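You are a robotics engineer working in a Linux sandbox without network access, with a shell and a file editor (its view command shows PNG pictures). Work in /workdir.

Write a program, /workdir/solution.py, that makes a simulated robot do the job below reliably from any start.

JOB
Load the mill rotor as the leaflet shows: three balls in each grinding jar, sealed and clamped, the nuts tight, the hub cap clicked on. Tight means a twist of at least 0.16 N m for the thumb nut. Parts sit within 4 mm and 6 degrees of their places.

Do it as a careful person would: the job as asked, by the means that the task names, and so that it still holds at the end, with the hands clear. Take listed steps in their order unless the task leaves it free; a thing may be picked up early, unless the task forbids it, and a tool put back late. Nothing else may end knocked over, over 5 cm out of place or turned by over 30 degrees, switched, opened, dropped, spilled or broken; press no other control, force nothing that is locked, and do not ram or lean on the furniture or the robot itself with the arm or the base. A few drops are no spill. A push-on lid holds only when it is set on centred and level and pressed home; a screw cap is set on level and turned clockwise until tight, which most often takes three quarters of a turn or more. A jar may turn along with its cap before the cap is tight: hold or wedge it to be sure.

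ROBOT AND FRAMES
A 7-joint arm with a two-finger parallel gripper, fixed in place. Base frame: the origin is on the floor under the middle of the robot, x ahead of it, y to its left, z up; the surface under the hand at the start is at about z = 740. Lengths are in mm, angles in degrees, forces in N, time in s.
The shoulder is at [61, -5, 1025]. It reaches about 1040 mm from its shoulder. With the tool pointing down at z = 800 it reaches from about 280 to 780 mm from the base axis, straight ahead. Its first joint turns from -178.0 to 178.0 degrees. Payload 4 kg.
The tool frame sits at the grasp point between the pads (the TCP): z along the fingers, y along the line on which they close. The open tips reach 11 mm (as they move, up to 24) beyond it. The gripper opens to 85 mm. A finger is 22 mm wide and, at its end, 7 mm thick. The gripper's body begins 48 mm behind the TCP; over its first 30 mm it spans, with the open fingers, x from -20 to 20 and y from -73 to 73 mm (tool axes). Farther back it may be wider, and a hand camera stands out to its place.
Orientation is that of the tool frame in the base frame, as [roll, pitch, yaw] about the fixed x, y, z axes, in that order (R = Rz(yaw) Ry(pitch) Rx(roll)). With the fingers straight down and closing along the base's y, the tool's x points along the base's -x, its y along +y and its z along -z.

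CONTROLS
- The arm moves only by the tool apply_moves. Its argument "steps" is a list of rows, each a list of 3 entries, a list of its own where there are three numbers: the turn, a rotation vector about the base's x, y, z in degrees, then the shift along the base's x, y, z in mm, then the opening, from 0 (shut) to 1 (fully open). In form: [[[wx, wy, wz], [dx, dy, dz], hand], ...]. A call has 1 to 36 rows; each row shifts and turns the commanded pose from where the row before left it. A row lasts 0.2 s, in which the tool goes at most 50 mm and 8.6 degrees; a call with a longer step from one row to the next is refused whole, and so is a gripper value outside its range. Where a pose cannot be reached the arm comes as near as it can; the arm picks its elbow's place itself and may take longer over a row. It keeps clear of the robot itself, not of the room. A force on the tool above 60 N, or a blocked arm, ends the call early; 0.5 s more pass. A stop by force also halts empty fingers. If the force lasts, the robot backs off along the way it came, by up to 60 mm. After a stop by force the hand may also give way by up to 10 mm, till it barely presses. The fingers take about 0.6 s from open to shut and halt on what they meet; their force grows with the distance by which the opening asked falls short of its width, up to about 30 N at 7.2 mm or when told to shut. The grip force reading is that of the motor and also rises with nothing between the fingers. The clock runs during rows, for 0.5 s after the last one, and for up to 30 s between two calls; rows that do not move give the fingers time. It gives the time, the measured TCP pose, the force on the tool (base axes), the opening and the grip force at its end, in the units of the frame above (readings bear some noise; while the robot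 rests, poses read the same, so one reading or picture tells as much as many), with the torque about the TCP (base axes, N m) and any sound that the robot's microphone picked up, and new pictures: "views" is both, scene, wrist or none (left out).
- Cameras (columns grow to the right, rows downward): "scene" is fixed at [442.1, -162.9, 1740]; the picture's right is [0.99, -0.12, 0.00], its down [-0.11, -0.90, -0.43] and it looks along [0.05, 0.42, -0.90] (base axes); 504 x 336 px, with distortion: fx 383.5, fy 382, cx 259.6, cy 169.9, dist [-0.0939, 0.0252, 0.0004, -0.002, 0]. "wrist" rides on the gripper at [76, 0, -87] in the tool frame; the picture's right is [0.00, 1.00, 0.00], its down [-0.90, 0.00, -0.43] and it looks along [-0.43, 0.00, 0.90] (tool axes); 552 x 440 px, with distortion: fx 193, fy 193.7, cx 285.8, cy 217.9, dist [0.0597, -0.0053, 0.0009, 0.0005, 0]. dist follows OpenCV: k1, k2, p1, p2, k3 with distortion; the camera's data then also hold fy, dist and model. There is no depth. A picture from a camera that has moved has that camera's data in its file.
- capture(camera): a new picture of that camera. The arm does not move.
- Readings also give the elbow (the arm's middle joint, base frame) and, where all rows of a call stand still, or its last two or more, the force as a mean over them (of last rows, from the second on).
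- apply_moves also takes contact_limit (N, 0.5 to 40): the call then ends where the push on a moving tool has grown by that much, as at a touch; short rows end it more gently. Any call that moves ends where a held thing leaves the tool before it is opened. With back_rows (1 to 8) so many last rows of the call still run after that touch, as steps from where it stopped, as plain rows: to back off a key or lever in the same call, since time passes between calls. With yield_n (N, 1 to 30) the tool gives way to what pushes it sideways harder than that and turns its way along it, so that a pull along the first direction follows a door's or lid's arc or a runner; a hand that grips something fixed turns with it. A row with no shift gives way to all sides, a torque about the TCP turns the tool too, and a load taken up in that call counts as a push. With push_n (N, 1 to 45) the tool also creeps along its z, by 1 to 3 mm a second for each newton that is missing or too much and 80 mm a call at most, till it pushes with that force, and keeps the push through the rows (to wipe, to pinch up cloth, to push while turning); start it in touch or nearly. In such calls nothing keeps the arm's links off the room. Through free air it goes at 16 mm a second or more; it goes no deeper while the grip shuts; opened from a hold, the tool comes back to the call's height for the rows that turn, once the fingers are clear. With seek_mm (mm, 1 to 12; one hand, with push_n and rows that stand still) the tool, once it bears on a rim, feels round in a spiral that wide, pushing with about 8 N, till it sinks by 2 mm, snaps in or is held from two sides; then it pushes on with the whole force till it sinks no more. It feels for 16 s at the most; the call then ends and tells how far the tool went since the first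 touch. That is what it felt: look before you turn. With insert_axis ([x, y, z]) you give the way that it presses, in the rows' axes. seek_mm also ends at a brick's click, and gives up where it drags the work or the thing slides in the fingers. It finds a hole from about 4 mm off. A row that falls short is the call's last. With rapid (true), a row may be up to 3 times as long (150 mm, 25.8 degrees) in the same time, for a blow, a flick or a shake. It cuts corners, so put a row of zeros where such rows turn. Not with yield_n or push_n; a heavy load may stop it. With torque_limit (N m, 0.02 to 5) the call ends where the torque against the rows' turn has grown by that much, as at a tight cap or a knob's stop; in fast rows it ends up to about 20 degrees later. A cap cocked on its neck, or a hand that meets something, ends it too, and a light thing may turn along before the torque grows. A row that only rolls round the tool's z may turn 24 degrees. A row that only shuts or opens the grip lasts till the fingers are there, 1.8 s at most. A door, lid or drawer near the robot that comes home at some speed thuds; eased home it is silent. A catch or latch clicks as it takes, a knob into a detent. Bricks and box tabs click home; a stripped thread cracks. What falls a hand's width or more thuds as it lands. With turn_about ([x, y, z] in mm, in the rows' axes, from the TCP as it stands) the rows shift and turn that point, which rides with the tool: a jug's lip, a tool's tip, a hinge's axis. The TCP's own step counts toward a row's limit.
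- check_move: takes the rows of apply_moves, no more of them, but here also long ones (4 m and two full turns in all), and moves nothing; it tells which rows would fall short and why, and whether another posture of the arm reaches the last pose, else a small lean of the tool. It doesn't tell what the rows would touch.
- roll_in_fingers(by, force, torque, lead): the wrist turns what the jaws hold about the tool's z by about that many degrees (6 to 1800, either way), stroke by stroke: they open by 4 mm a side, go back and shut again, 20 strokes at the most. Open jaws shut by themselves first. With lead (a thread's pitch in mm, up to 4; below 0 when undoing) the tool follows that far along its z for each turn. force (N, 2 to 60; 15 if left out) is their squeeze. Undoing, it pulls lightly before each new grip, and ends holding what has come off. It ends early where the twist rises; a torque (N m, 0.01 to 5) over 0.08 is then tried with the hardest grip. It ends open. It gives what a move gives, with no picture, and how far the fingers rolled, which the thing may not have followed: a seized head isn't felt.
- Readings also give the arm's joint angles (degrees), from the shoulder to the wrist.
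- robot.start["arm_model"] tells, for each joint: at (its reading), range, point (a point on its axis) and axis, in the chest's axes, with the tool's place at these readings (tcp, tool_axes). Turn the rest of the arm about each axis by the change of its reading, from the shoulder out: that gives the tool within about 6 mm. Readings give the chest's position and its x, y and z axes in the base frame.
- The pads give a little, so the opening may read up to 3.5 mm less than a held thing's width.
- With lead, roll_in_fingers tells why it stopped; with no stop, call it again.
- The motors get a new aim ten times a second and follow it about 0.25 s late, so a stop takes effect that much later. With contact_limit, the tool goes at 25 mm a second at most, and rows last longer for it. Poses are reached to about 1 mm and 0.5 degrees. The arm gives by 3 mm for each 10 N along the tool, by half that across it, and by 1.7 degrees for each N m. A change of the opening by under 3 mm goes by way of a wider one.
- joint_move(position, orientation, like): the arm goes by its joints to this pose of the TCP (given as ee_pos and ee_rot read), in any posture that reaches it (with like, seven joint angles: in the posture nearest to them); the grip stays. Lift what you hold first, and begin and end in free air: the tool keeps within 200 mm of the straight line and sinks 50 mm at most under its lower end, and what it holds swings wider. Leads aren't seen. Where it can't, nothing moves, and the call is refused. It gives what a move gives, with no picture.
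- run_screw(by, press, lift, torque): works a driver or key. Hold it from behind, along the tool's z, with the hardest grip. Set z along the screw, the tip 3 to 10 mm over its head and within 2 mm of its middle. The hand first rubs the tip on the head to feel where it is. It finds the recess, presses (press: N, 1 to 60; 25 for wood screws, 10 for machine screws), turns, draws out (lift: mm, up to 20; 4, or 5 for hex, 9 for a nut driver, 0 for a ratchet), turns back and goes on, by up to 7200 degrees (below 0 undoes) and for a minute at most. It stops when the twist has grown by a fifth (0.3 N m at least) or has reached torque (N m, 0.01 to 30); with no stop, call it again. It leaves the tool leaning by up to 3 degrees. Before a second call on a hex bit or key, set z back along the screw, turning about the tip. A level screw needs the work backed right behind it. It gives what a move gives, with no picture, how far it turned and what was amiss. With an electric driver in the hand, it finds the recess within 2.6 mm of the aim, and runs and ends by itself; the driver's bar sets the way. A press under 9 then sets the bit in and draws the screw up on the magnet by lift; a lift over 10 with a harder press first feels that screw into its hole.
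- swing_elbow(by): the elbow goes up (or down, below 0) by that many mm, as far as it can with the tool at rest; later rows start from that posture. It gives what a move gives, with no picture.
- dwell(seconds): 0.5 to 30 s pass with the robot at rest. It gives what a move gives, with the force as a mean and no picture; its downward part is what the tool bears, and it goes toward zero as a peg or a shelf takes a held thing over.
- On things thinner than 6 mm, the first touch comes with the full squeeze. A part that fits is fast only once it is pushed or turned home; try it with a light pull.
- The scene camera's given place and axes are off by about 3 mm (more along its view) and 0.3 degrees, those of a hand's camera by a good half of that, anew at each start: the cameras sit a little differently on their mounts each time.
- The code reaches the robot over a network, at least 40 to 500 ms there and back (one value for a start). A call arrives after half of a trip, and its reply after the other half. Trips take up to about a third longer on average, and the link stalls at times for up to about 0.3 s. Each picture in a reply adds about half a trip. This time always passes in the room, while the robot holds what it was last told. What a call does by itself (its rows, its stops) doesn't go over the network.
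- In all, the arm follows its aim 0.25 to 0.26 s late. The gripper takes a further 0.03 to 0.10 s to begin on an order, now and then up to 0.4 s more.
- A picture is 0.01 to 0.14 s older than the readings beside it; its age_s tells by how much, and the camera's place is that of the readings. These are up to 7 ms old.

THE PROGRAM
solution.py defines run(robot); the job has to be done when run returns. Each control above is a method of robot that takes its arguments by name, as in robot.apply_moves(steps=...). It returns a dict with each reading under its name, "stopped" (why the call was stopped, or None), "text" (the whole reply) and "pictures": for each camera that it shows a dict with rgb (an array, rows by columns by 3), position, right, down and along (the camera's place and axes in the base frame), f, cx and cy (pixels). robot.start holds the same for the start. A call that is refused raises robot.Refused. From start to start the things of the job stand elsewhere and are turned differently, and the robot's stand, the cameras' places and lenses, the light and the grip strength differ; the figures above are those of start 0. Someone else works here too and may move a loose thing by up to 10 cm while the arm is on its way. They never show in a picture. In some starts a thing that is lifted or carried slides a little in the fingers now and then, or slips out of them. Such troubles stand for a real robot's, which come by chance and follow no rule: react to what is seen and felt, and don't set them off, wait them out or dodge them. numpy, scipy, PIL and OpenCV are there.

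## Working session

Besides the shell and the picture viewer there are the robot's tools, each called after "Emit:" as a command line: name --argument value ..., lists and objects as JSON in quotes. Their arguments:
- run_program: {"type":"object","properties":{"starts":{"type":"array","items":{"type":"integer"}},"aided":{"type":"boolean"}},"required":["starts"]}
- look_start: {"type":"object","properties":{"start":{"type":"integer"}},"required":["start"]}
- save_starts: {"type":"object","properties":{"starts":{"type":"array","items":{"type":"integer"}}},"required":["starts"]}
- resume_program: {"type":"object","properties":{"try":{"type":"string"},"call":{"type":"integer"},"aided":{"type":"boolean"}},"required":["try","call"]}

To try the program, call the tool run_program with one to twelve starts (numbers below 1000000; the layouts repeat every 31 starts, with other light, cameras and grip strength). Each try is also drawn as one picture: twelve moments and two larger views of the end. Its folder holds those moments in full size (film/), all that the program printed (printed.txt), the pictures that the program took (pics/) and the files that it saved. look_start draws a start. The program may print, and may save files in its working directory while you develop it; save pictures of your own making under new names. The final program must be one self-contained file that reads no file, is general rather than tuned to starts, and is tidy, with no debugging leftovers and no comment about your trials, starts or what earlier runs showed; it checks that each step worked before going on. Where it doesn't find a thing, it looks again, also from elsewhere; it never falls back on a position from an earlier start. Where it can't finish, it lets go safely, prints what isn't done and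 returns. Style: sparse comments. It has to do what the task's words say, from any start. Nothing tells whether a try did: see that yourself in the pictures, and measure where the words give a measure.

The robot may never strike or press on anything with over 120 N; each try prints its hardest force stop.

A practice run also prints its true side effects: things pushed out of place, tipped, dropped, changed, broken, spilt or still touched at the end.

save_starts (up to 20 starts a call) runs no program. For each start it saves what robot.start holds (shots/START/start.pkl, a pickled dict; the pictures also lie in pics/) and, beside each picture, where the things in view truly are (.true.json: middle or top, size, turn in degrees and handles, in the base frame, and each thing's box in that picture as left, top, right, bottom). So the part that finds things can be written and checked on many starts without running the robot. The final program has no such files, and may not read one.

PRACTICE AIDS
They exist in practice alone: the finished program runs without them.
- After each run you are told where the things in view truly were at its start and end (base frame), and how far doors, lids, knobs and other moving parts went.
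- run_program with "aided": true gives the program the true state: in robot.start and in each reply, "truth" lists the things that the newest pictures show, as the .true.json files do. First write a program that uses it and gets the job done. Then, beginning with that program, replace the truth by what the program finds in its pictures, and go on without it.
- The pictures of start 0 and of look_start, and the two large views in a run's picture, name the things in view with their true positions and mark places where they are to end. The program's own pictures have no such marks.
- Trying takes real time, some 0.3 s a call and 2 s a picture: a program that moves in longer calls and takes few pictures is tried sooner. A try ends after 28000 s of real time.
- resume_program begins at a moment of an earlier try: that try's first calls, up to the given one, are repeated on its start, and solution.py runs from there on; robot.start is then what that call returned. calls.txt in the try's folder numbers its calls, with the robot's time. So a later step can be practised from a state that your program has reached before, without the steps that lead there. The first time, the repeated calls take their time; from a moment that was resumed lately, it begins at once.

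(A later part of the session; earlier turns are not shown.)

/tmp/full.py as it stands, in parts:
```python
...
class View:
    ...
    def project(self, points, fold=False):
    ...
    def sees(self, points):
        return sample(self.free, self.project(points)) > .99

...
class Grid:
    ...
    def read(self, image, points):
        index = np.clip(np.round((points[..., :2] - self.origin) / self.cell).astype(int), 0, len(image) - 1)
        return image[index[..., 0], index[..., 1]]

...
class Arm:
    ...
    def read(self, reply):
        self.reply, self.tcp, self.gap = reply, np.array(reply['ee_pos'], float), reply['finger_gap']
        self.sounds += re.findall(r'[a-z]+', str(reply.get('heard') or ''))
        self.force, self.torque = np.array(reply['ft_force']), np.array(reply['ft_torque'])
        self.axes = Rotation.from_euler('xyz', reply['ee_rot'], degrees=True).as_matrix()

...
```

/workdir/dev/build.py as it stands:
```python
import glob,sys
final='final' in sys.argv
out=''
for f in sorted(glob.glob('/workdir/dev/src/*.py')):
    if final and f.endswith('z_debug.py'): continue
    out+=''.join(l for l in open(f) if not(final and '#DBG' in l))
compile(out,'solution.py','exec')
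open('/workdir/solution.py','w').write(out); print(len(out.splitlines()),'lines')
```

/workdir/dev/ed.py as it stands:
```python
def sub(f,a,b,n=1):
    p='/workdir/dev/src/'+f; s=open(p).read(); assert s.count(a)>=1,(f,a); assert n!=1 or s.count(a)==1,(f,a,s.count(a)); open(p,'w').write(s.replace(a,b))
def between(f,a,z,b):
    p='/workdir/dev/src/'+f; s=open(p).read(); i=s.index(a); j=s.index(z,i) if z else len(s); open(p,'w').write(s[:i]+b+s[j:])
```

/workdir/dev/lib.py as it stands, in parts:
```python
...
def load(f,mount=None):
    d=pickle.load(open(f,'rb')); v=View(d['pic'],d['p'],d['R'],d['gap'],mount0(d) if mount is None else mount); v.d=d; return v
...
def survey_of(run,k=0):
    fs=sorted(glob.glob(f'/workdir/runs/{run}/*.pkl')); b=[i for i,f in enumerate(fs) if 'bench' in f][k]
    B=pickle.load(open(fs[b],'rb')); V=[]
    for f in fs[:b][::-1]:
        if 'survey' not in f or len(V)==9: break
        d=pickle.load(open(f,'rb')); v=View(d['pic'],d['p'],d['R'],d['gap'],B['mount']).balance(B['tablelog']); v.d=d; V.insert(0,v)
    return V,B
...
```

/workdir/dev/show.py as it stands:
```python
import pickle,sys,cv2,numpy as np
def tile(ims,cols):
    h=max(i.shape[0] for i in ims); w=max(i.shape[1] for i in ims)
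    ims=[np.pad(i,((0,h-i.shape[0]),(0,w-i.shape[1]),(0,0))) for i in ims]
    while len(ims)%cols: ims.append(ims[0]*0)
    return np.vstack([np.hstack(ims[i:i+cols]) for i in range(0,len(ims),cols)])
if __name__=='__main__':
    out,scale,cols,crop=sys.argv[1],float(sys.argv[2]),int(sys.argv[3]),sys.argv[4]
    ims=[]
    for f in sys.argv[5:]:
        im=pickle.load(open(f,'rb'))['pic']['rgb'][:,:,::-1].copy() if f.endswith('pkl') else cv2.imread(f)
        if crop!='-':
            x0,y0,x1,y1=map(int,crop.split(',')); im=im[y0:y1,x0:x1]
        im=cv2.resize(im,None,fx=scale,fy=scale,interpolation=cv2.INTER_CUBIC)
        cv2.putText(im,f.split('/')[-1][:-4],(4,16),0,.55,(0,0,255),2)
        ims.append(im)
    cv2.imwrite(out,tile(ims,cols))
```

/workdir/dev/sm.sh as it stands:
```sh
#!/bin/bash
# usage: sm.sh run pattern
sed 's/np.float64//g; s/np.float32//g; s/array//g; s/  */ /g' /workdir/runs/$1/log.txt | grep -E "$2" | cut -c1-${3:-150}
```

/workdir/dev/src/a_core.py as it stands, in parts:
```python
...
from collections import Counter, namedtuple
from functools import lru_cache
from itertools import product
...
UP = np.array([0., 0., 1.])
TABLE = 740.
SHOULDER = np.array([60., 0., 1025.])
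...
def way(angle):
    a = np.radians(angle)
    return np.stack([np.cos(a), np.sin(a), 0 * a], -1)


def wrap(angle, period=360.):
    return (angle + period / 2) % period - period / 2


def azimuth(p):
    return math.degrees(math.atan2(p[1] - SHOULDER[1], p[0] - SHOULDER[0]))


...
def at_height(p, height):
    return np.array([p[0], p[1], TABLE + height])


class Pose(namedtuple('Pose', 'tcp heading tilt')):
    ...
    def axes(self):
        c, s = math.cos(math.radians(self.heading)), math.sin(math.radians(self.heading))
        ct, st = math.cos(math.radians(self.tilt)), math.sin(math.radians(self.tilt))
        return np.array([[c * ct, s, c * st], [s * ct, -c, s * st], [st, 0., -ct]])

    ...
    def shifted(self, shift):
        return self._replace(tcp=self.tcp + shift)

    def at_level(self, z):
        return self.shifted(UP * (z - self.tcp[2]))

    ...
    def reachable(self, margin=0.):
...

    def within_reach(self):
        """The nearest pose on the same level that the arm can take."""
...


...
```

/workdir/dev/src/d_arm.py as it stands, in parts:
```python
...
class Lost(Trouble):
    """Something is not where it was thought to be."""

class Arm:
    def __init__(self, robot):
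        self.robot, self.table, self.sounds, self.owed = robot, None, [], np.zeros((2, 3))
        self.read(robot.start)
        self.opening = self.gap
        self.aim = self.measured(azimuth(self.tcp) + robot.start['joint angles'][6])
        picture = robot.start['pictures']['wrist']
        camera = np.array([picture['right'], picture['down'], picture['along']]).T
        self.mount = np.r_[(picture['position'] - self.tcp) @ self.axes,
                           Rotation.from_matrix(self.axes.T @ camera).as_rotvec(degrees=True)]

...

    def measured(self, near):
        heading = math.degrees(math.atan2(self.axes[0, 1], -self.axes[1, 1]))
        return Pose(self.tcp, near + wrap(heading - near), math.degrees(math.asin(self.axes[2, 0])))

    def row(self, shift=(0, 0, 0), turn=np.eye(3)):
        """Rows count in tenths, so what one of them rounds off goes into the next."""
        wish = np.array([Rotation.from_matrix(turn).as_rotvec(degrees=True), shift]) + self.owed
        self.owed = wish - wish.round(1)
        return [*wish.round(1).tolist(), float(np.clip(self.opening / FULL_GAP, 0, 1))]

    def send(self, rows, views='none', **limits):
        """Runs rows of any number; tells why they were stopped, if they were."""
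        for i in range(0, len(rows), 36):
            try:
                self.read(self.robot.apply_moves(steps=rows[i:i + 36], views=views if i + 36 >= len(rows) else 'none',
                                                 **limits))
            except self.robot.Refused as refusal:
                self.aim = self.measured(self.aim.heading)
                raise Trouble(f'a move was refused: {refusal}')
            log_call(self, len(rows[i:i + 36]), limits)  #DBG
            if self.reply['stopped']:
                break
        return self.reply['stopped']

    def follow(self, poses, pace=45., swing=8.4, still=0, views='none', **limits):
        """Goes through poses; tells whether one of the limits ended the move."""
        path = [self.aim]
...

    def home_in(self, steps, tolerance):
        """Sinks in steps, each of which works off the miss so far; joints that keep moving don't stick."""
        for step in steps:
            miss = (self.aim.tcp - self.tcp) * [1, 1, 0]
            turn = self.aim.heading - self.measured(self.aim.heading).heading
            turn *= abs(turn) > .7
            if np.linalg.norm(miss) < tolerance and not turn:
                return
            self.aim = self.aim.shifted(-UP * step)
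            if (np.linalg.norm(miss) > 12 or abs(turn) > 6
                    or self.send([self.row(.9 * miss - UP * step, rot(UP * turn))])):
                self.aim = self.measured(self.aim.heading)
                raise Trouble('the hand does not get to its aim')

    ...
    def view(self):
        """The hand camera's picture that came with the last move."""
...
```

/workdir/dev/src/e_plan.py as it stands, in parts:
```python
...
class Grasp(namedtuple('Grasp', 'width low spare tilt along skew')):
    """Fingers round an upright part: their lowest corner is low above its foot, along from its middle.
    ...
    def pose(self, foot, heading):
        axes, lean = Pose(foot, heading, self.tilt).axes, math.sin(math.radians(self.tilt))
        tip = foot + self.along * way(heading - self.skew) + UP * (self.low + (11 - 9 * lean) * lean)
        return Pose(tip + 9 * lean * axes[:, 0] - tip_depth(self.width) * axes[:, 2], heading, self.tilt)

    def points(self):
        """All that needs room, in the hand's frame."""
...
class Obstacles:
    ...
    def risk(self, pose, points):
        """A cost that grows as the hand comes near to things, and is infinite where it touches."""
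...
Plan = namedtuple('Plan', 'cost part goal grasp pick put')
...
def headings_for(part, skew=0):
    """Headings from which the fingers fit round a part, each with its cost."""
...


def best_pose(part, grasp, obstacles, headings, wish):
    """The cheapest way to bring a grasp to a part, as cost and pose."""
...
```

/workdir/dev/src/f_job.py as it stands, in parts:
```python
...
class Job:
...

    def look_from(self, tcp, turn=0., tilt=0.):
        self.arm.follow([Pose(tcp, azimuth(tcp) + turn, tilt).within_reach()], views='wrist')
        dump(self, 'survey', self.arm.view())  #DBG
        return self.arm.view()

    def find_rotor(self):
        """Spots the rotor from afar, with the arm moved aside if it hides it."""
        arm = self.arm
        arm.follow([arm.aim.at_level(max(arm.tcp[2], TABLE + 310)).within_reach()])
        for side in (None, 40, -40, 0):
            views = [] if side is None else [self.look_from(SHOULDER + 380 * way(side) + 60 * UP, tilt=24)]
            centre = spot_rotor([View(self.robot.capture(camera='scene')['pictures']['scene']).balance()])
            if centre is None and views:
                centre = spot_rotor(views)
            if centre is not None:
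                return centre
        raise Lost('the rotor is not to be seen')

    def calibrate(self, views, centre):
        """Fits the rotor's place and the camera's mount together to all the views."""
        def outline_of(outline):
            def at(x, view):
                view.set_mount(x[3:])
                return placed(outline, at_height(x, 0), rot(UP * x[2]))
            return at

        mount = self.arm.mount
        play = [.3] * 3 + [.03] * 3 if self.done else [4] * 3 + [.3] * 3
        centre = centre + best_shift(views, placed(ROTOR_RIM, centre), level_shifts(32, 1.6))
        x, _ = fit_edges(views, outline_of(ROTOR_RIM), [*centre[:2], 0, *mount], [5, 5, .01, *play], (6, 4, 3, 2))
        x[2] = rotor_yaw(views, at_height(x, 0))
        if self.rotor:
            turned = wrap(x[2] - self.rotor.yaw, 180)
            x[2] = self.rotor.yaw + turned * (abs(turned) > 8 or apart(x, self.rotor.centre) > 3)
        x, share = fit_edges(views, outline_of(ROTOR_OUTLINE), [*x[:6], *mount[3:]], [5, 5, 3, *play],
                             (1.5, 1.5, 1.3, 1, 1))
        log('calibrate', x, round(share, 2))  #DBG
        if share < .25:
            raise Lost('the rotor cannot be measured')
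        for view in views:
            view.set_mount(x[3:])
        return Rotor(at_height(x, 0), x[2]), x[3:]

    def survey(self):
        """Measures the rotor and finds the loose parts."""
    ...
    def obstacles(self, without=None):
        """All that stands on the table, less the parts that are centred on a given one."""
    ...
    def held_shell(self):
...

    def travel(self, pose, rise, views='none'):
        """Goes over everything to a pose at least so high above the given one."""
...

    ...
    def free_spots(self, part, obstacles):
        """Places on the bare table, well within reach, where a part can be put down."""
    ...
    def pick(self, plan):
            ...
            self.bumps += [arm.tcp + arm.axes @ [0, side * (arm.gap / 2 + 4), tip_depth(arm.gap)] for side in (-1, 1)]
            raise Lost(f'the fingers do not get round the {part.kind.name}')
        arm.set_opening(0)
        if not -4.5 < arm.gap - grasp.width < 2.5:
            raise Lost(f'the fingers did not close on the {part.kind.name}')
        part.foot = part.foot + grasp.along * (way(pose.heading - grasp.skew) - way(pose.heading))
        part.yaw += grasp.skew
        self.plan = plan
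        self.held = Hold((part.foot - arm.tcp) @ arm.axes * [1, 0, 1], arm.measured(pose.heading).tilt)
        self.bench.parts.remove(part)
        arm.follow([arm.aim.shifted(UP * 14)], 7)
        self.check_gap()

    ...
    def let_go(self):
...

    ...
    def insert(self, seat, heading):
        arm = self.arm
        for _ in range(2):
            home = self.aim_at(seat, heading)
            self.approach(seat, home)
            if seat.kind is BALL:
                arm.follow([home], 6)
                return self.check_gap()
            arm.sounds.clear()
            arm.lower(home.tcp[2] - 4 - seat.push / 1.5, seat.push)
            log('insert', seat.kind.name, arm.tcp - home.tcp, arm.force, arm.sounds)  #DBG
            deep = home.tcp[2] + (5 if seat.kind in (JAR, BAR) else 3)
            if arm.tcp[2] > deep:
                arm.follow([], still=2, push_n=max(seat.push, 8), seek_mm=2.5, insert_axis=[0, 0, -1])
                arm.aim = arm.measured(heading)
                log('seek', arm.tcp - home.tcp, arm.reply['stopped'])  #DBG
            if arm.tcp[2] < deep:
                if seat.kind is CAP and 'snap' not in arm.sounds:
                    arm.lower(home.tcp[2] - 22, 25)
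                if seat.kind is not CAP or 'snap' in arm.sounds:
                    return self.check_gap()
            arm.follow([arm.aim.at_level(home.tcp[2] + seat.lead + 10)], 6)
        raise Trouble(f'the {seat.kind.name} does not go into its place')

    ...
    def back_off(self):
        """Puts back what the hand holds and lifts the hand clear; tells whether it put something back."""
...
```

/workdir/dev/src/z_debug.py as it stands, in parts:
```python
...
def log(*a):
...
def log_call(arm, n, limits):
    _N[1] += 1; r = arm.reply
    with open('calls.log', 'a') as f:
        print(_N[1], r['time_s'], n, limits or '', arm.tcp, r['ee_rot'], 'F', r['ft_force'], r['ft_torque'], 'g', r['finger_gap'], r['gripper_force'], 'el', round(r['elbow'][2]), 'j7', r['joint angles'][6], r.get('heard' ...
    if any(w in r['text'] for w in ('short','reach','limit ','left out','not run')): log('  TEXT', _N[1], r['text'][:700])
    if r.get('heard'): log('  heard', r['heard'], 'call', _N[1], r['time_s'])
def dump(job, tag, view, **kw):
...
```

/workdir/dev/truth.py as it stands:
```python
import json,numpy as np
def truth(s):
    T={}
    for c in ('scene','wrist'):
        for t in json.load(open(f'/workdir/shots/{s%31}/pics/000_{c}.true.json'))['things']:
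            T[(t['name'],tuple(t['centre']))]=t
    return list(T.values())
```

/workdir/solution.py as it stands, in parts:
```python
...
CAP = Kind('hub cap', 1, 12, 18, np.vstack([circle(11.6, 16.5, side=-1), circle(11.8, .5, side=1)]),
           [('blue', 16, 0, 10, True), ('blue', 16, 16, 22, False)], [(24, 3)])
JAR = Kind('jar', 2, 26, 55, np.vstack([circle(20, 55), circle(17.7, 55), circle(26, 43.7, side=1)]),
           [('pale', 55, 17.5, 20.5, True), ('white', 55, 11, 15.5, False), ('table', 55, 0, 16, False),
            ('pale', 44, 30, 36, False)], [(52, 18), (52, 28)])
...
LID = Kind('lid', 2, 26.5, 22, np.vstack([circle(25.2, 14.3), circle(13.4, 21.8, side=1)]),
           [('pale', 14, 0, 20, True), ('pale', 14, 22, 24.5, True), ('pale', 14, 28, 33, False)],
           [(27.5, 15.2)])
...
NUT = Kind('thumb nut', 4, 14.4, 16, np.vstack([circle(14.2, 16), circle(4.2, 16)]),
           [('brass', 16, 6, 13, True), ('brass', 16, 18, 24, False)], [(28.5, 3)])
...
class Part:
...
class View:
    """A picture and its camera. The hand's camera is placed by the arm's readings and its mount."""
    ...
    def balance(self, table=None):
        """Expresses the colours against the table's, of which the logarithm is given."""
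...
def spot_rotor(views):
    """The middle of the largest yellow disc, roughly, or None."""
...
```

Emit:
run_program --starts '[28]' --aided true

```text
start 28: the program ran to its end; ended at 29 s after 13 calls; force stops 0; side effects: none; picture: runs/021_start28/film.png
truly, at the start (base frame, mm): mill rotor middle [515.0, 322.0, 798.0], turned -44.0 degrees; grinding jar middle [440.0, 485.0, 767.0], turned 136.0 degrees; grinding ball middle [524.0, 152.0, 748.0], turned 61.0 degrees; grinding ball middle [474.0, 119.0, 748.0], turned -1.0 degrees; grinding ball middle [734.0, 169.0, 748.0], turned 77.0 degrees; seal ring middle [219.0, 390.0, 758.0], turned 45.0 degrees; grinding jar lid middle [348.0, 387.0, 751.0], turned 147.0 degrees; clamp bar middle [649.0, 226.0, 746.0], turned -56.0 degrees; grinding jar middle [367.0, 537.0, 767.0], turned 113.0 degrees; grinding ball middle [256.0, 264.0, 748.0], turned 40.0 degrees; grinding ball middle [402.0, 433.0, 748.0], turned -86.0 degrees; grinding ball middle [597.0, 122.0, 748.0], turned -33.0 degrees; seal ring middle [277.0, 332.0, 758.0], turned 45.0 degrees; grinding jar lid middle [292.0, 451.0, 751.0], turned 1.0 degrees; clamp bar middle [671.0, 108.0, 746.0], turned 132.0 degrees; hub cap middle [329.0, 282.0, 749.0], turned -122.0 degrees
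truly, at the end (base frame, mm): mill rotor middle [515.0, 322.0, 798.0], turned -44.0 degrees; grinding jar middle [440.0, 485.0, 767.0], turned 136.0 degrees; grinding ball middle [524.0, 152.0, 748.0], turned 61.0 degrees; grinding ball middle [474.0, 119.0, 748.0], turned -1.0 degrees; grinding ball middle [734.0, 169.0, 748.0], turned 77.0 degrees; seal ring middle [219.0, 390.0, 758.0], turned 45.0 degrees; grinding jar lid middle [348.0, 387.0, 751.0], turned 147.0 degrees; clamp bar middle [649.0, 226.0, 746.0], turned -56.0 degrees; grinding jar middle [367.0, 537.0, 767.0], turned 113.0 degrees; grinding ball middle [256.0, 264.0, 748.0], turned 40.0 degrees; grinding ball middle [597.0, 122.0, 748.0], turned -33.0 degrees; seal ring middle [277.0, 332.0, 758.0], turned 45.0 degrees; grinding jar lid middle [292.0, 451.0, 751.0], turned 1.0 degrees; clamp bar middle [671.0, 108.0, 746.0], turned 132.0 degrees; hub cap middle [329.0, 282.0, 749.0], turned -122.0 degrees; thumb nut middle [514.0, 36.0, 748.0], turned -21.0 degrees
.0, -280.0]
chest position: [-0.1, 0.0, 1024.9]
chest axes: [[1.0, 0.0, 0.0], [0.0, 1.0, 0.0], [0.0, 0.0, 1.0]]
----
time_s: 19.6
ee_pos: [329.2, 105.3, 940.4]
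ee_rot: [163.4, -0.4, -20.3]
ft_force: [0.5, 0.1, 0.3]
mean force: [-0.96, -0.12, -0.13]
ft_torque: [-0.01, 0.0, -0.02]
finger_gap: 85.2
gripper_force: 0.1
joint angles: [156.9, -54.2, 81.5, 115.2, 48.1, 97.4, -112.6]
elbow: [375.3, -124.6, 1275.8]
joints allow a turn about the tool's z of: [100.0, -300.0]
chest position: [-0.1, 0.0, 1024.9]
chest axes: [[1.0, 0.0, 0.0], [0.0, 1.0, 0.0], [0.0, 0.0, 1.0]]
----
time_s: 21.6
ee_pos: [438.6, -36.8, 938.6]
ee_rot: [161.4, -0.4, -56.5]
ft_force: [1.0, 0.6, 0.4]
mean force: [0.52, -0.88, -0.11]
ft_torque: [-0.01, 0.03, 0.02]
finger_gap: 85.2
gripper_force: 0.0
joint angles: [137.6, -56.6, 93.6, 96.2, 51.8, 101.5, -107.6]
elbow: [327.0, -222.9, 1262.6]
joints allow a turn about the tool's z of: [110.0, -290.0]
chest position: [-0.1, 0.0, 1024.9]
chest axes: [[1.0, 0.0, 0.0], [0.0, 1.0, 0.0], [0.0, 0.0, 1.0]]
----
time_s: 23.6
ee_pos: [615.7, -162.4, 941.6]
ee_rot: [171.6, -1.4, -84.6]
ft_force: [0.0, 0.8, 0.3]
mean force: [0.87, -0.71, 0.15]
ft_torque: [0.02, 0.01, 0.03]
finger_gap: 85.2
gripper_force: 0.1
joint angles: [140.3, -64.0, 102.6, 55.4, 61.8, 103.5, -98.7]
elbow: [355.9, -228.4, 1214.5]
joints allow a turn about the tool's z of: [80.0, -270.0]
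chest position: [-0.1, 0.0, 1024.9]
chest axes: [[1.0, 0.0, 0.0], [0.0, 1.0, 0.0], [0.0, 0.0, 1.0]]
----
time_s: 26.2
ee_pos: [759.7, -42.8, 940.8]
ee_rot: [179.4, -2.1, -73.9]
ft_force: [0.4, 0.9, 0.1]
ft_torque: [-0.01, 0.01, -0.01]
finger_gap: 85.2
gripper_force: 0.1
joint angles: [175.0, -72.8, 105.1, 2.8, 76.3, 106.3, -71.1]
elbow: [461.5, -21.4, 1153.9]
out of reach, approached as far as the arm can: row 5 (row 5: joint 1, 4 at its end (1 is at the shoulder); short by 22.0 mm and 1.0 degrees)
joints allow a turn about the tool's z of: [100.0, -250.0]
chest position: [-0.1, 0.0, 1024.9]
chest axes: [[1.0, 0.0, 0.0], [0.0, 1.0, 0.0], [0.0, 0.0, 1.0]]
----
time_s: 29.2
ee_pos: [565.1, 85.4, 935.8]
ee_rot: [176.0, -2.0, -53.5]
ft_force: [0.3, 0.4, -0.1]
mean force: [-0.29, 0.64, -0.01]
ft_torque: [-0.04, -0.04, -0.01]
finger_gap: 85.2
gripper_force: 0.0
joint angles: [154.1, -59.9, 96.0, 80.7, 60.1, 93.9, -106.6]
elbow: [388.8, -147.4, 1240.4]
joints allow a turn about the tool's z of: [100.0, -290.0]
chest position: [-0.1, 0.0, 1024.9]
chest axes: [[1.0, 0.0, 0.0], [0.0, 1.0, 0.0], [0.0, 0.0, 1.0]]
----
```

```bash
cd /workdir/dev; cp /tmp/full.py ../solution.py; grep -E "joint angles|out of|ee_pos|ee_rot|allow|fall|short" ../runs/021_start28/printed.txt | cut -c1-260 | head -40; python3 - <<'E'
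import pickle,glob
f=sorted(glob.glob('/workdir/shots/*/start.pkl'))
print(len(f))
d=pickle.load(open(f[0],'rb')); print(d.keys()); print(d['arm_model'])
for g in f:
    d=pickle.load(open(g,'rb')); print(g.split('/')[-2], d['joint angles'], d['ee_pos'], d['ee_rot'])
E
```

```text
ee_pos: [457.8, -6.5, 1050.4]
ee_rot: [179.9, 0.0, 180.0]
joint angles: [127.3, -49.2, 75.3, 92.7, 47.9, 99.2, 130.8]
joints allow a turn about the tool's z of: [350.0, -50.0]
ee_pos: [493.0, 274.1, 1051.3]
ee_rot: [179.9, -0.4, 44.8]
joint angles: [175.2, -51.2, 91.1, 70.1, 52.9, 101.1, -23.9]
out of reach, approached as far as the arm can: row 17 (row 17: joint 1 at its end (1 is at the shoulder); short by 6.0 mm and 2.0 degrees)
joints allow a turn about the tool's z of: [150.0, -200.0]
ee_pos: [492.1, 276.8, 959.9]
ee_rot: [178.5, -8.1, 45.0]
joint angles: [168.4, -54.5, 92.1, 91.2, 60.3, 81.7, -33.7]
joints allow a turn about the tool's z of: [160.0, -220.0]
ee_pos: [494.2, 274.3, 915.0]
ee_rot: [-179.9, -0.6, 124.8]
joint angles: [173.0, -68.6, 85.0, 85.4, 68.5, 95.9, 44.2]
joints allow a turn about the tool's z of: [230.0, -130.0]
ee_pos: [493.4, 275.5, 915.9]
ee_rot: [-179.9, -0.3, -35.1]
joint angles: [175.4, -51.3, 110.6, 85.7, 49.0, 76.8, -104.0]
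joints allow a turn about the tool's z of: [70.0, -290.0]
ee_pos: [493.6, 275.3, 941.4]
ee_rot: [-179.8, -0.3, -35.1]
joint angles: [175.2, -49.7, 109.3, 83.4, 47.4, 79.8, -102.6]
joints allow a turn about the tool's z of: [70.0, -290.0]
ee_pos: [483.2, 287.2, 941.0]
ee_rot: [179.8, -1.9, -27.5]
joint angles: [175.5, -61.0, 90.9, 84.5, 62.7, 92.6, -107.6]
out of reach, approached as far as the arm can: row 2 (row 2: joint 1 at its end (1 is at the shoulder); short by 17.0 mm and 8.0 degrees)
joints allow a turn about the tool's z of: [70.0, -280.0]
ee_pos: [329.2, 105.3, 940.4]
ee_rot: [163.4, -0.4, -20.3]
joint angles: [156.9, -54.2, 81.5, 115.2, 48.1, 97.4, -112.6]
joints allow a turn about the tool's z of: [100.0, -300.0]
ee_pos: [438.6, -36.8, 938.6]
ee_rot: [161.4, -0.4, -56.5]
joint angles: [137.6, -56.6, 93.6, 96.2, 51.8, 101.5, -107.6]
joints allow a turn about the tool's z of: [110.0, -290.0]
ee_pos: [615.7, -162.4, 941.6]
ee_rot: [171.6, -1.4, -84.6]
31
dict_keys(['stopped', 'text', 'time_s', 'ee_pos', 'ee_rot', 'ft_force', 'ft_torque', 'finger_gap', 'gripper_force', 'joint angles', 'elbow', 'chest position', 'chest axes', 'pictures', 'arm_model'])
{'at': [7.73, 11.6, -30.46, 86.82, 5.9, 83.12, 141.61], 'range': [[-175.0, 175.0], [-126.0, 126.0], [-175.0, 175.0], [2.0, 145.0], [-175.0, 175.0], [-117.0, 117.0], [-175.0, 175.0]], 'point': [[60.0, 0.0, -128.4], [60.7, -5.3, 0.0], [103.5, -6.0, 206.1], [141.5, 4.8, 412.8], [299.9, 138.3, 388.7], [382.2, 203.7, 376.1], [382.3, 203.9, 208.7]], 'axis': [[0.0, 0.0, 1.0], [-0.1345, 0.9909, 0.0], [-0.1992, -0.027, -0.9796], [-0.608, 0.7873, 0.1019], [-0.7784, -0.6165, 0.1187], [-0.6209, 0.7839, -0.0002], [-0.0009, -0.0004, 1.0]], 'slides': [False, False, False, False, False, False, False], 'tcp': [382.4, 204.0, 66.6], 'tool_axes':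 [[-1.0, 0.0002, -0.0009], [0.0002, 1.0, 0.0004], [0.0009, 0.0004, -1.0]]}
0 [7.7, 11.6, -30.5, 86.8, 5.9, 83.1, 141.6] [382.5, 203.8, 1091.4] [-180.0, 0.1, 180.0]
1 [76.0, 15.6, -4.1, 81.2, 1.1, 83.3, 99.9] [139.7, 416.4, 1084.2] [180.0, 0.0, 180.0]
10 [-16.2, 28.2, -51.3, 83.5, 22.1, 78.9, 143.9] [490.6, 125.1, 1030.1] [180.0, 0.0, -180.0]
11 [66.3, 14.1, -0.5, 90.9, 0.1, 75.0, 113.2] [219.9, 373.4, 1042.0] [-180.0, 0.0, -180.0]
12 [-15.0, 26.6, 30.9, 71.9, -13.3, 85.0, -135.7] [471.9, -269.6, 1061.4] [-180.0, 0.0, 180.0]
13 [-137.1, -40.8, -85.6, 93.2, -40.7, 90.5, -127.5] [452.9, -47.5, 1027.7] [180.0, 0.0, -180.0]
14 [-35.5, 23.2, -63.4, 87.0, 20.8, 82.6, 151.4] [456.4, 54.4, 1066.1] [-180.0, 0.0, 180.0]
15 [3.9, 8.9, 33.3, 88.8, -4.9, 83.8, -150.4] [403.9, -150.2, 1095.9] [180.0, 0.0, -180.0]
16 [32.9, 14.2, -9.8, 82.0, 2.4, 84.0, 137.3] [374.2, 267.8, 1091.1] [180.0, 0.0, 179.9]
17 [-23.8, 25.0, -61.6, 92.1, 22.5, 76.5, 139.1] [441.9, 127.4, 1027.9] [-180.0, 0.0, -180.0]
18 [16.7, 29.3, 41.3, 82.8, -19.5, 75.1, -154.0] [538.4, -74.0, 997.7] [-180.0, 0.0, 180.0]
19 [-33.9, 28.1, -62.7, 84.7, 25.0, 82.3, 150.6] [484.1, 43.3, 1050.0] [180.0, 0.0, 180.0]
2 [-39.8, 24.2, -73.0, 87.8, 23.2, 85.0, 146.3] [439.6, 64.4, 1077.1] [-180.0, 0.1, 180.0]
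20 [54.0, 15.9, -3.0, 84.5, 0.8, 79.6, 122.9] [294.3, 353.4, 1063.3] [180.0, 0.0, 180.0]
21 [48.6, 15.0, -1.0, 85.1, 0.2, 79.8, 130.4] [331.6, 318.4, 1066.4] [-180.0, 0.0, -180.0]
22 [-5.7, 24.5, -42.8, 89.0, 17.1, 73.3, 140.5] [457.6, 172.8, 1011.3] [-180.0, 0.0, -180.0]
23 [-1.3, 14.0, 36.3, 85.3, -8.3, 83.4, -142.2] [416.3, -195.2, 1085.8] [-180.0, 0.0, -180.0]
24 [75.1, 18.3, 0.6, 82.9, -0.2, 78.8, 105.6] [175.5, 425.1, 1053.9] [180.0, 0.0, 180.0]
25 [-32.5, 23.9, -66.7, 83.5, 21.8, 86.8, 146.5] [452.4, 82.3, 1087.2] [180.0, 0.0, 180.0]
26 [46.0, 15.4, -1.0, 88.4, 0.2, 76.2, 133.0] [344.3, 304.4, 1046.4] [179.9, 0.0, -180.0]
27 [10.2, 13.4, 31.0, 92.4, -7.1, 76.1, -158.2] [445.9, -95.5, 1047.7] [180.0, 0.0, -180.0]
28 [127.6, -51.0, 76.8, 95.9, 49.5, 96.4, 129.4] [459.5, -5.9, 1024.9] [180.0, 0.0, 180.0]
29 [-20.1, 23.5, -61.3, 88.0, 20.7, 80.9, 137.5] [434.5, 150.4, 1055.7] [180.0, 0.0, 180.0]
3 [33.7, 14.1, -9.8, 81.0, 2.4, 85.0, 136.5] [370.8, 272.2, 1096.5] [-180.0, 0.0, 179.9]
30 [7.7, 12.2, 22.8, 85.0, -4.7, 83.7, -164.9] [454.7, -68.8, 1091.0] [180.0, 0.0, -180.0]
4 [44.8, 16.1, -2.9, 90.8, 0.8, 73.2, 132.2] [343.7, 305.6, 1028.5] [-180.0, 0.0, 180.0]
5 [-17.0, 27.6, 25.9, 79.7, -12.1, 75.2, -136.6] [473.4, -267.4, 1005.9] [-179.9, 0.1, -179.9]
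6 [2.8, 14.1, 30.3, 91.3, -7.3, 76.6, -151.6] [437.6, -140.7, 1048.8] [180.0, 0.0, 180.0]
7 [-0.9, 26.8, 35.0, 75.5, -15.1, 82.3, -145.1] [511.9, -182.6, 1045.4] [-180.0, 0.0, 180.0]
8 [71.1, 13.8, -0.5, 89.9, 0.1, 76.3, 108.4] [187.6, 385.2, 1049.2] [-180.0, 0.0, -180.0]
9 [-28.2, 36.5, -66.2, 78.5, 33.1, 85.7, 144.2] [523.4, 63.8, 1036.5] [-180.0, 0.0, -180.0]
```

```bash
cd /workdir/runs; python3 - <<'E'
import glob,re
for d in sorted(glob.glob('0[0-9][0-9]_start*')):
    try: L=open(d+'/calls.log').read().splitlines(); G=open(d+'/log.txt').read().splitlines()
    except: continue
    kinds=[];k=None
    for g in G:
        if g.startswith('PLAN'): k=g[5:16].split('(')[0]
        if 'TROUBLE' in g and ('left the tool' in g or 'slipped' in g): kinds.append((k,'slipped' in g))
    ev=[i for i,l in enumerate(L) if 'left the tool' in l]
    if kinds: print(d,kinds)
    for i in ev:
        f=lambda l: re.sub(r' +',' ',' '.join(re.match(r'(\d+ [\d.]+ \d+) .*?(\[[^\]]*\])',l).groups()))
        print('    ',f(L[i-2]),'|',f(L[i-1]),'|',f(L[i]),re.search(r'row \d+',L[i]).group(0))
E
```

```text
015_start3 [('lid ', True)]
017_start10 [('lid ', True), ('lid ', False)]
     158 292.5 1 [393.5 408.8 778.9] | 159 293.5 2 [393.1 409.1 793. ] | 160 294.6 4 [393.4 409.2 798.6] row 3
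017_start11 [('lid ', False), ('clamp bar ', True), ('clamp bar ', True), ('clamp bar ', True), ('thumb nut ', False)]
     160 300.4 1 [458.3 322.4 778.1] | 161 301.5 2 [458.6 323.3 792.6] | 162 304.0 13 [574.6 272.8 910.7] row 9
     433 983.6 1 [ 710.6 -117.9 767.2] | 434 984.7 2 [ 711. -117.9 781.3] | 435 986.7 15 [710.6 -51.3 912.6] row 7
017_start4 [('thumb nut ', True)]
020_start10 [('jar ', False)]
     39 98.0 1 [513.3 536.8 778.6] | 40 99.0 2 [513.5 537.1 791.4] | 41 101.1 14 [538.4 493.4 916.7] row 8
020_start25 [('thumb nut ', False)]
     416 983.9 1 [721.3 26.4 769.9] | 417 985.2 2 [721.9 27. 784.3] | 418 987.3 23 [718.7 48. 923.1] row 7
020_start26 [('thumb nut ', False)]
     189 401.1 1 [749.3 3.5 766.6] | 190 402.3 2 [750.2 3.8 780.7] | 191 404.6 16 [744.1 34.7 912. ] row 8
```

```bash
cd /workdir/dev; cat > t30.py <<'E'
from lib import *
# crops round a point in all survey views: run k x y z [half]
run,k=sys.argv[1],int(sys.argv[2]); p=np.array(list(map(float,sys.argv[3:6]))); h=float(sys.argv[6]) if len(sys.argv)>6 else 55
V,B=survey_of(run,k); ims=[]
for v in V:
    if not v.sees(p[None])[0]: continue
    uv=v.project(p[None])[0]; r=int(h*193/np.linalg.norm(v.eye-p)*1.2)
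    im=cv2.getRectSubPix(np.ascontiguousarray(v.picture['rgb'][:,:,::-1]),(2*r,2*r),tuple(map(float,uv)))
    ims.append(cv2.resize(im,(260,260),interpolation=cv2.INTER_CUBIC))
cv2.imwrite(sys.argv[7] if len(sys.argv)>7 else '/workdir/v/a.png',tile(ims,6))
E
python3 t30.py 020_start10 1 442 498 766 55 /workdir/v/a.png; grep -c bench ../runs/020_start25/log.txt; ./sm.sh 020_start25 "TROUBLE|bench|nut [0-9]" | tail -32;  python3 t30.py 020_start25 2 736 48 754 35 /workdir/v/b.png; python3 -c "
import cv2,numpy as np
a,b=cv2.imread('/workdir/v/a.png'),cv2.imread('/workdir/v/b.png'); w=max(a.shape[1],b.shape[1])
cv2.imwrite('/workdir/v/a.png',np.vstack([np.pad(i,((0,0),(0,w-i.shape[1]),(0,0))) for i in (a,b)]))"
```

```text
9
 thumb nut 0.88[728. 24. 740.] 0.88[622. 97. 740.] 0.86[682. 72. 740.] 0.83[640. -23. 740.] 0.18[800. -99. 740.] 
[10 bench t=35 call 12]
TROUBLE the thumb nut is not where it was seen
 thumb nut 0.89[640. -23. 740.] 0.85[728. 23. 740.] 0.83[663. 43. 740.] 0.17[738. -41. 740.] 
[65 bench t=593 call 259]
TROUBLE stopped in row 7: the held thing left the tool; the commanded pose is now the measured one
 thumb nut 0.27[800. -98. 740.] 0.25[737. 50. 740.] 
[82 bench t=1024 call 433]
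TROUBLE the thumb nut is not where it was seen
 thumb nut 0.27[737. 50. 740.] 0.15[844. -38. 740.] 
[93 bench t=1078 call 449]
TROUBLE the thumb nut is not where it was seen
 thumb nut 0.16[737. 50. 740.] 0.15[902. 6. 740.] 
[104 bench t=1129 call 465]
TROUBLE no loose thumb nut is to be seen
 thumb nut 0.20[844. -36. 740.] 0.17[737. 50. 740.] 
[114 bench t=1175 call 480]
TROUBLE no loose thumb nut is to be seen
 thumb nut 0.17[737. 50. 740.] 0.16[738. -41. 740.] 
[124 bench t=1224 call 495]
TROUBLE no loose thumb nut is to be seen
 thumb nut 0.17[737. 50. 740.] 0.15[844. -39. 740.] 
[134 bench t=1271 call 510]
TROUBLE no loose thumb nut is to be seen
 thumb nut 0.22[843. -35. 740.] 0.16[905. 7. 740.] 
[144 bench t=1319 call 525]
TROUBLE the thumb nut is not where it was seen
```

View /workdir/v/a.png

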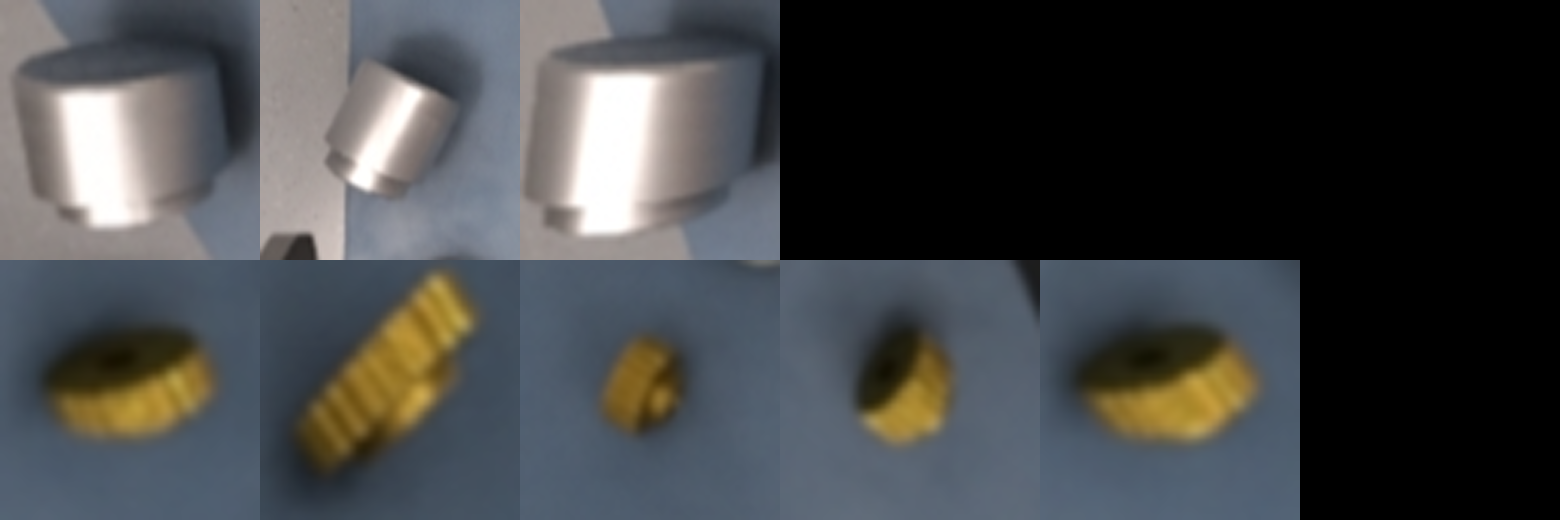

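```bash
cd /workdir/dev; cp -r src /workdir/dev/src_v1; python3 - <<'E'
from ed import *
sub('d_arm.py','''class Arm:
''','''class Short(Lost):
    """The arm has not got as far as it was told."""


class Arm:
''')
sub('d_arm.py','''        self.aim = self.measured(azimuth(self.tcp) + robot.start['joint angles'][6])
''','''        self.aim = self.measured()
''')
between('d_arm.py','    def measured(self, near):','    def row(self','''    def measured(self):
        heading = math.degrees(math.atan2(self.axes[0, 1], -self.axes[1, 1]))
        near = azimuth(self.tcp) + self.reply['joint angles'][6]
        return Pose(self.tcp, near + wrap(heading - near), math.degrees(math.asin(self.axes[2, 0])))

''')
sub('d_arm.py','self.measured(self.aim.heading)','self.measured()',0)
sub('d_arm.py','''            if self.reply['stopped']:
                break
''','''            if self.reply['stopped']:
                break
            if 'out of reach' in self.reply['text']:
                self.aim = self.measured()
                raise Short('the arm does not reach its aim')
''')
sub('d_arm.py','''    def home_in(self''','''    def draw_in(self, side):
        """Lifts the hand and draws it in on one side, with the arm in its plain, elbow-up posture."""
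        def high(angle):
            return SHOULDER + 400 * way(angle) + 65 * UP

        with suppress(Short):
            self.follow([self.aim.at_level(high(0)[2]).within_reach(), Pose(high(azimuth(self.tcp)), self.aim.heading, 0)])
        with suppress(self.robot.Refused):
            self.read(self.robot.joint_move(position=high(side).tolist(), orientation=[180, 0, side],
                                            like=[side, 10, 0, 90, 0, 80, 0]))
            log_call(self, 0, 'joint')  #DBG
            self.aim = self.measured()

    def home_in(self''')
sub('f_job.py','arm.measured(pose.heading)','arm.measured()')
sub('f_job.py','arm.measured(heading)','arm.measured()')
sub('a_core.py','from functools','from contextlib import suppress\nfrom functools')
between('f_job.py','    def look_from(','    def calibrate(','''    def look_from(self, tcp, turn=0., tilt=0.):
        try:
            self.arm.follow([Pose(tcp, azimuth(tcp) + turn, tilt).within_reach()], views='wrist')
        except Short:
            self.arm.follow([], views='wrist')
        dump(self, 'survey', self.arm.view())  #DBG
        return self.arm.view()

    def find_rotor(self):
        """Spots the rotor from afar, with the arm moved aside if it hides it."""
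        self.arm.draw_in(azimuth(self.arm.tcp))
        for side in (None, 40, -40, 0):
            views = [] if side is None else [self.look_from(SHOULDER + 380 * way(side) + 60 * UP, tilt=24)]
            centre = spot_rotor([View(self.robot.capture(camera='scene')['pictures']['scene']).balance()])
            if centre is None and views:
                centre = spot_rotor(views)
            if centre is not None:
                return centre
        raise Lost('the rotor is not to be seen')

''')
sub('z_debug.py',"'el', round(r['elbow'][2]), 'j7', r['joint angles'][6]","'j', [round(a) for a in r['joint angles']]")
sub('z_debug.py',"r['text'][:700])","[l for l in r['text'].splitlines() if 'short' in l or 'reach' in l])")
sub('z_debug.py',"('short','reach','limit ','left out','not run')","('short','reach')")
E
cat > drop.py <<'E'

def tumble(job, kind, t1, t2, high):
    """dev: puts a part down tilted."""
    arm = job.arm
    best = None
    for part in [p for p in job.bench.parts if p.kind is kind and not getattr(p, 'gone', 0) and not getattr(p, 'lean', 0)]:
        around = job.obstacles(part)
        w, low = {'lid': (53, 2), 'jar': (52, 22)}.get(kind.name, kind.grips[0])
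        g = Grasp(w, low, 12, t1, 0, 0)
        c, pose = best_pose(part, g, around, headings_for(part), arm.aim.heading)
        if pose is not None and (best is None or c < best[0]): best = (c, part, g, pose, around)
    if best is None: log('no tumble', kind.name); return
    c, part, g, pose, around = best
    spots = job.free_spots(part, around)
    opts = []
    for s in spots[::1]:
        for h in np.arange(-120, 121, 20) + azimuth(s.foot):
            p = g._replace(tilt=t2, low=high + 6).pose(s.foot, h)
            if p.reachable(4) and p.shifted(40 * UP).reachable(): opts.append((around.risk(p, g.points()) + RNG.random() * 3, p, s))
    c, put, s = min(opts, key=lambda o: o[0])
    if c == math.inf: log('no put'); return
    job.pick(Plan(0, part, s, g, pose, put))
    low = (job.held_shell() @ put.axes.T + put.tcp)[:, 2].min() - TABLE
    put = put.shifted(UP * max(high - low, 0))
    job.travel(put, 25)
    arm.follow([put], 10, still=1)
    job.let_go()
    arm.follow([arm.aim.shifted(UP * 70).within_reach()], 20)
    q = Part(kind, s.foot); q.gone = 1; job.bench.parts.append(q)
    job.bumps += [s.foot + UP * 50 + 22 * way(a) for a in range(0, 360, 30)]
    log('TUMBLED', kind.name, t1, t2, high, s.foot)
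    return s.foot

def make_mess(job):
    global RNG
    RNG = np.random.default_rng(int(abs(job.arm.tcp[1]) * 10))
    job.survey()
    out = []
    for kind in [(JAR, NUT, CAP), (LID, NUT, NUT), (JAR, LID, CAP), (NUT, LID, JAR)][RNG.integers(4)]:
        t1, t2, high = [(-30, 60, 2), (-30, 60, 2), (-35, 70, 10), (-30, 70, 50), (60, -30, 2), (60, -30, 40)][RNG.integers(6)]
        try: out.append((kind, tumble(job, kind, t1, t2, high)))
        except Trouble as t:
            log('mess trouble', t); job.back_off()
    job.bumps = []
    return out
E
python3 - <<'E'
from ed import *
sub('e_plan.py','''        tip = foot + self.along * way(heading - self.skew) + UP * (self.low + (11 - 9 * lean) * lean)''','''        tip = foot + self.along * way(heading - self.skew) + UP * (self.low + (11 - 9 * abs(lean)) * abs(lean))''')
E
python3 build.py; cat drop.py >> ../solution.py; cat >> ../solution.py <<'E'

def run(robot):
    job = Job(robot)
    mess = make_mess(job)
    job.survey()
    arm = job.arm
    for kind, foot in mess:
        if foot is None: continue
        for turn in (0, 110, -110):
            pose = Pose(at_height(foot, 45), azimuth(foot) + turn, 0)
            job.travel(pose.shifted(-25 * way(pose.heading)), 0, 'wrist')
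            dump(job, 'close', arm.view(), part=Part(kind, foot))
    arm.follow([arm.aim.at_level(TABLE + 230).within_reach()])
E
```

```text
1364 lines
```

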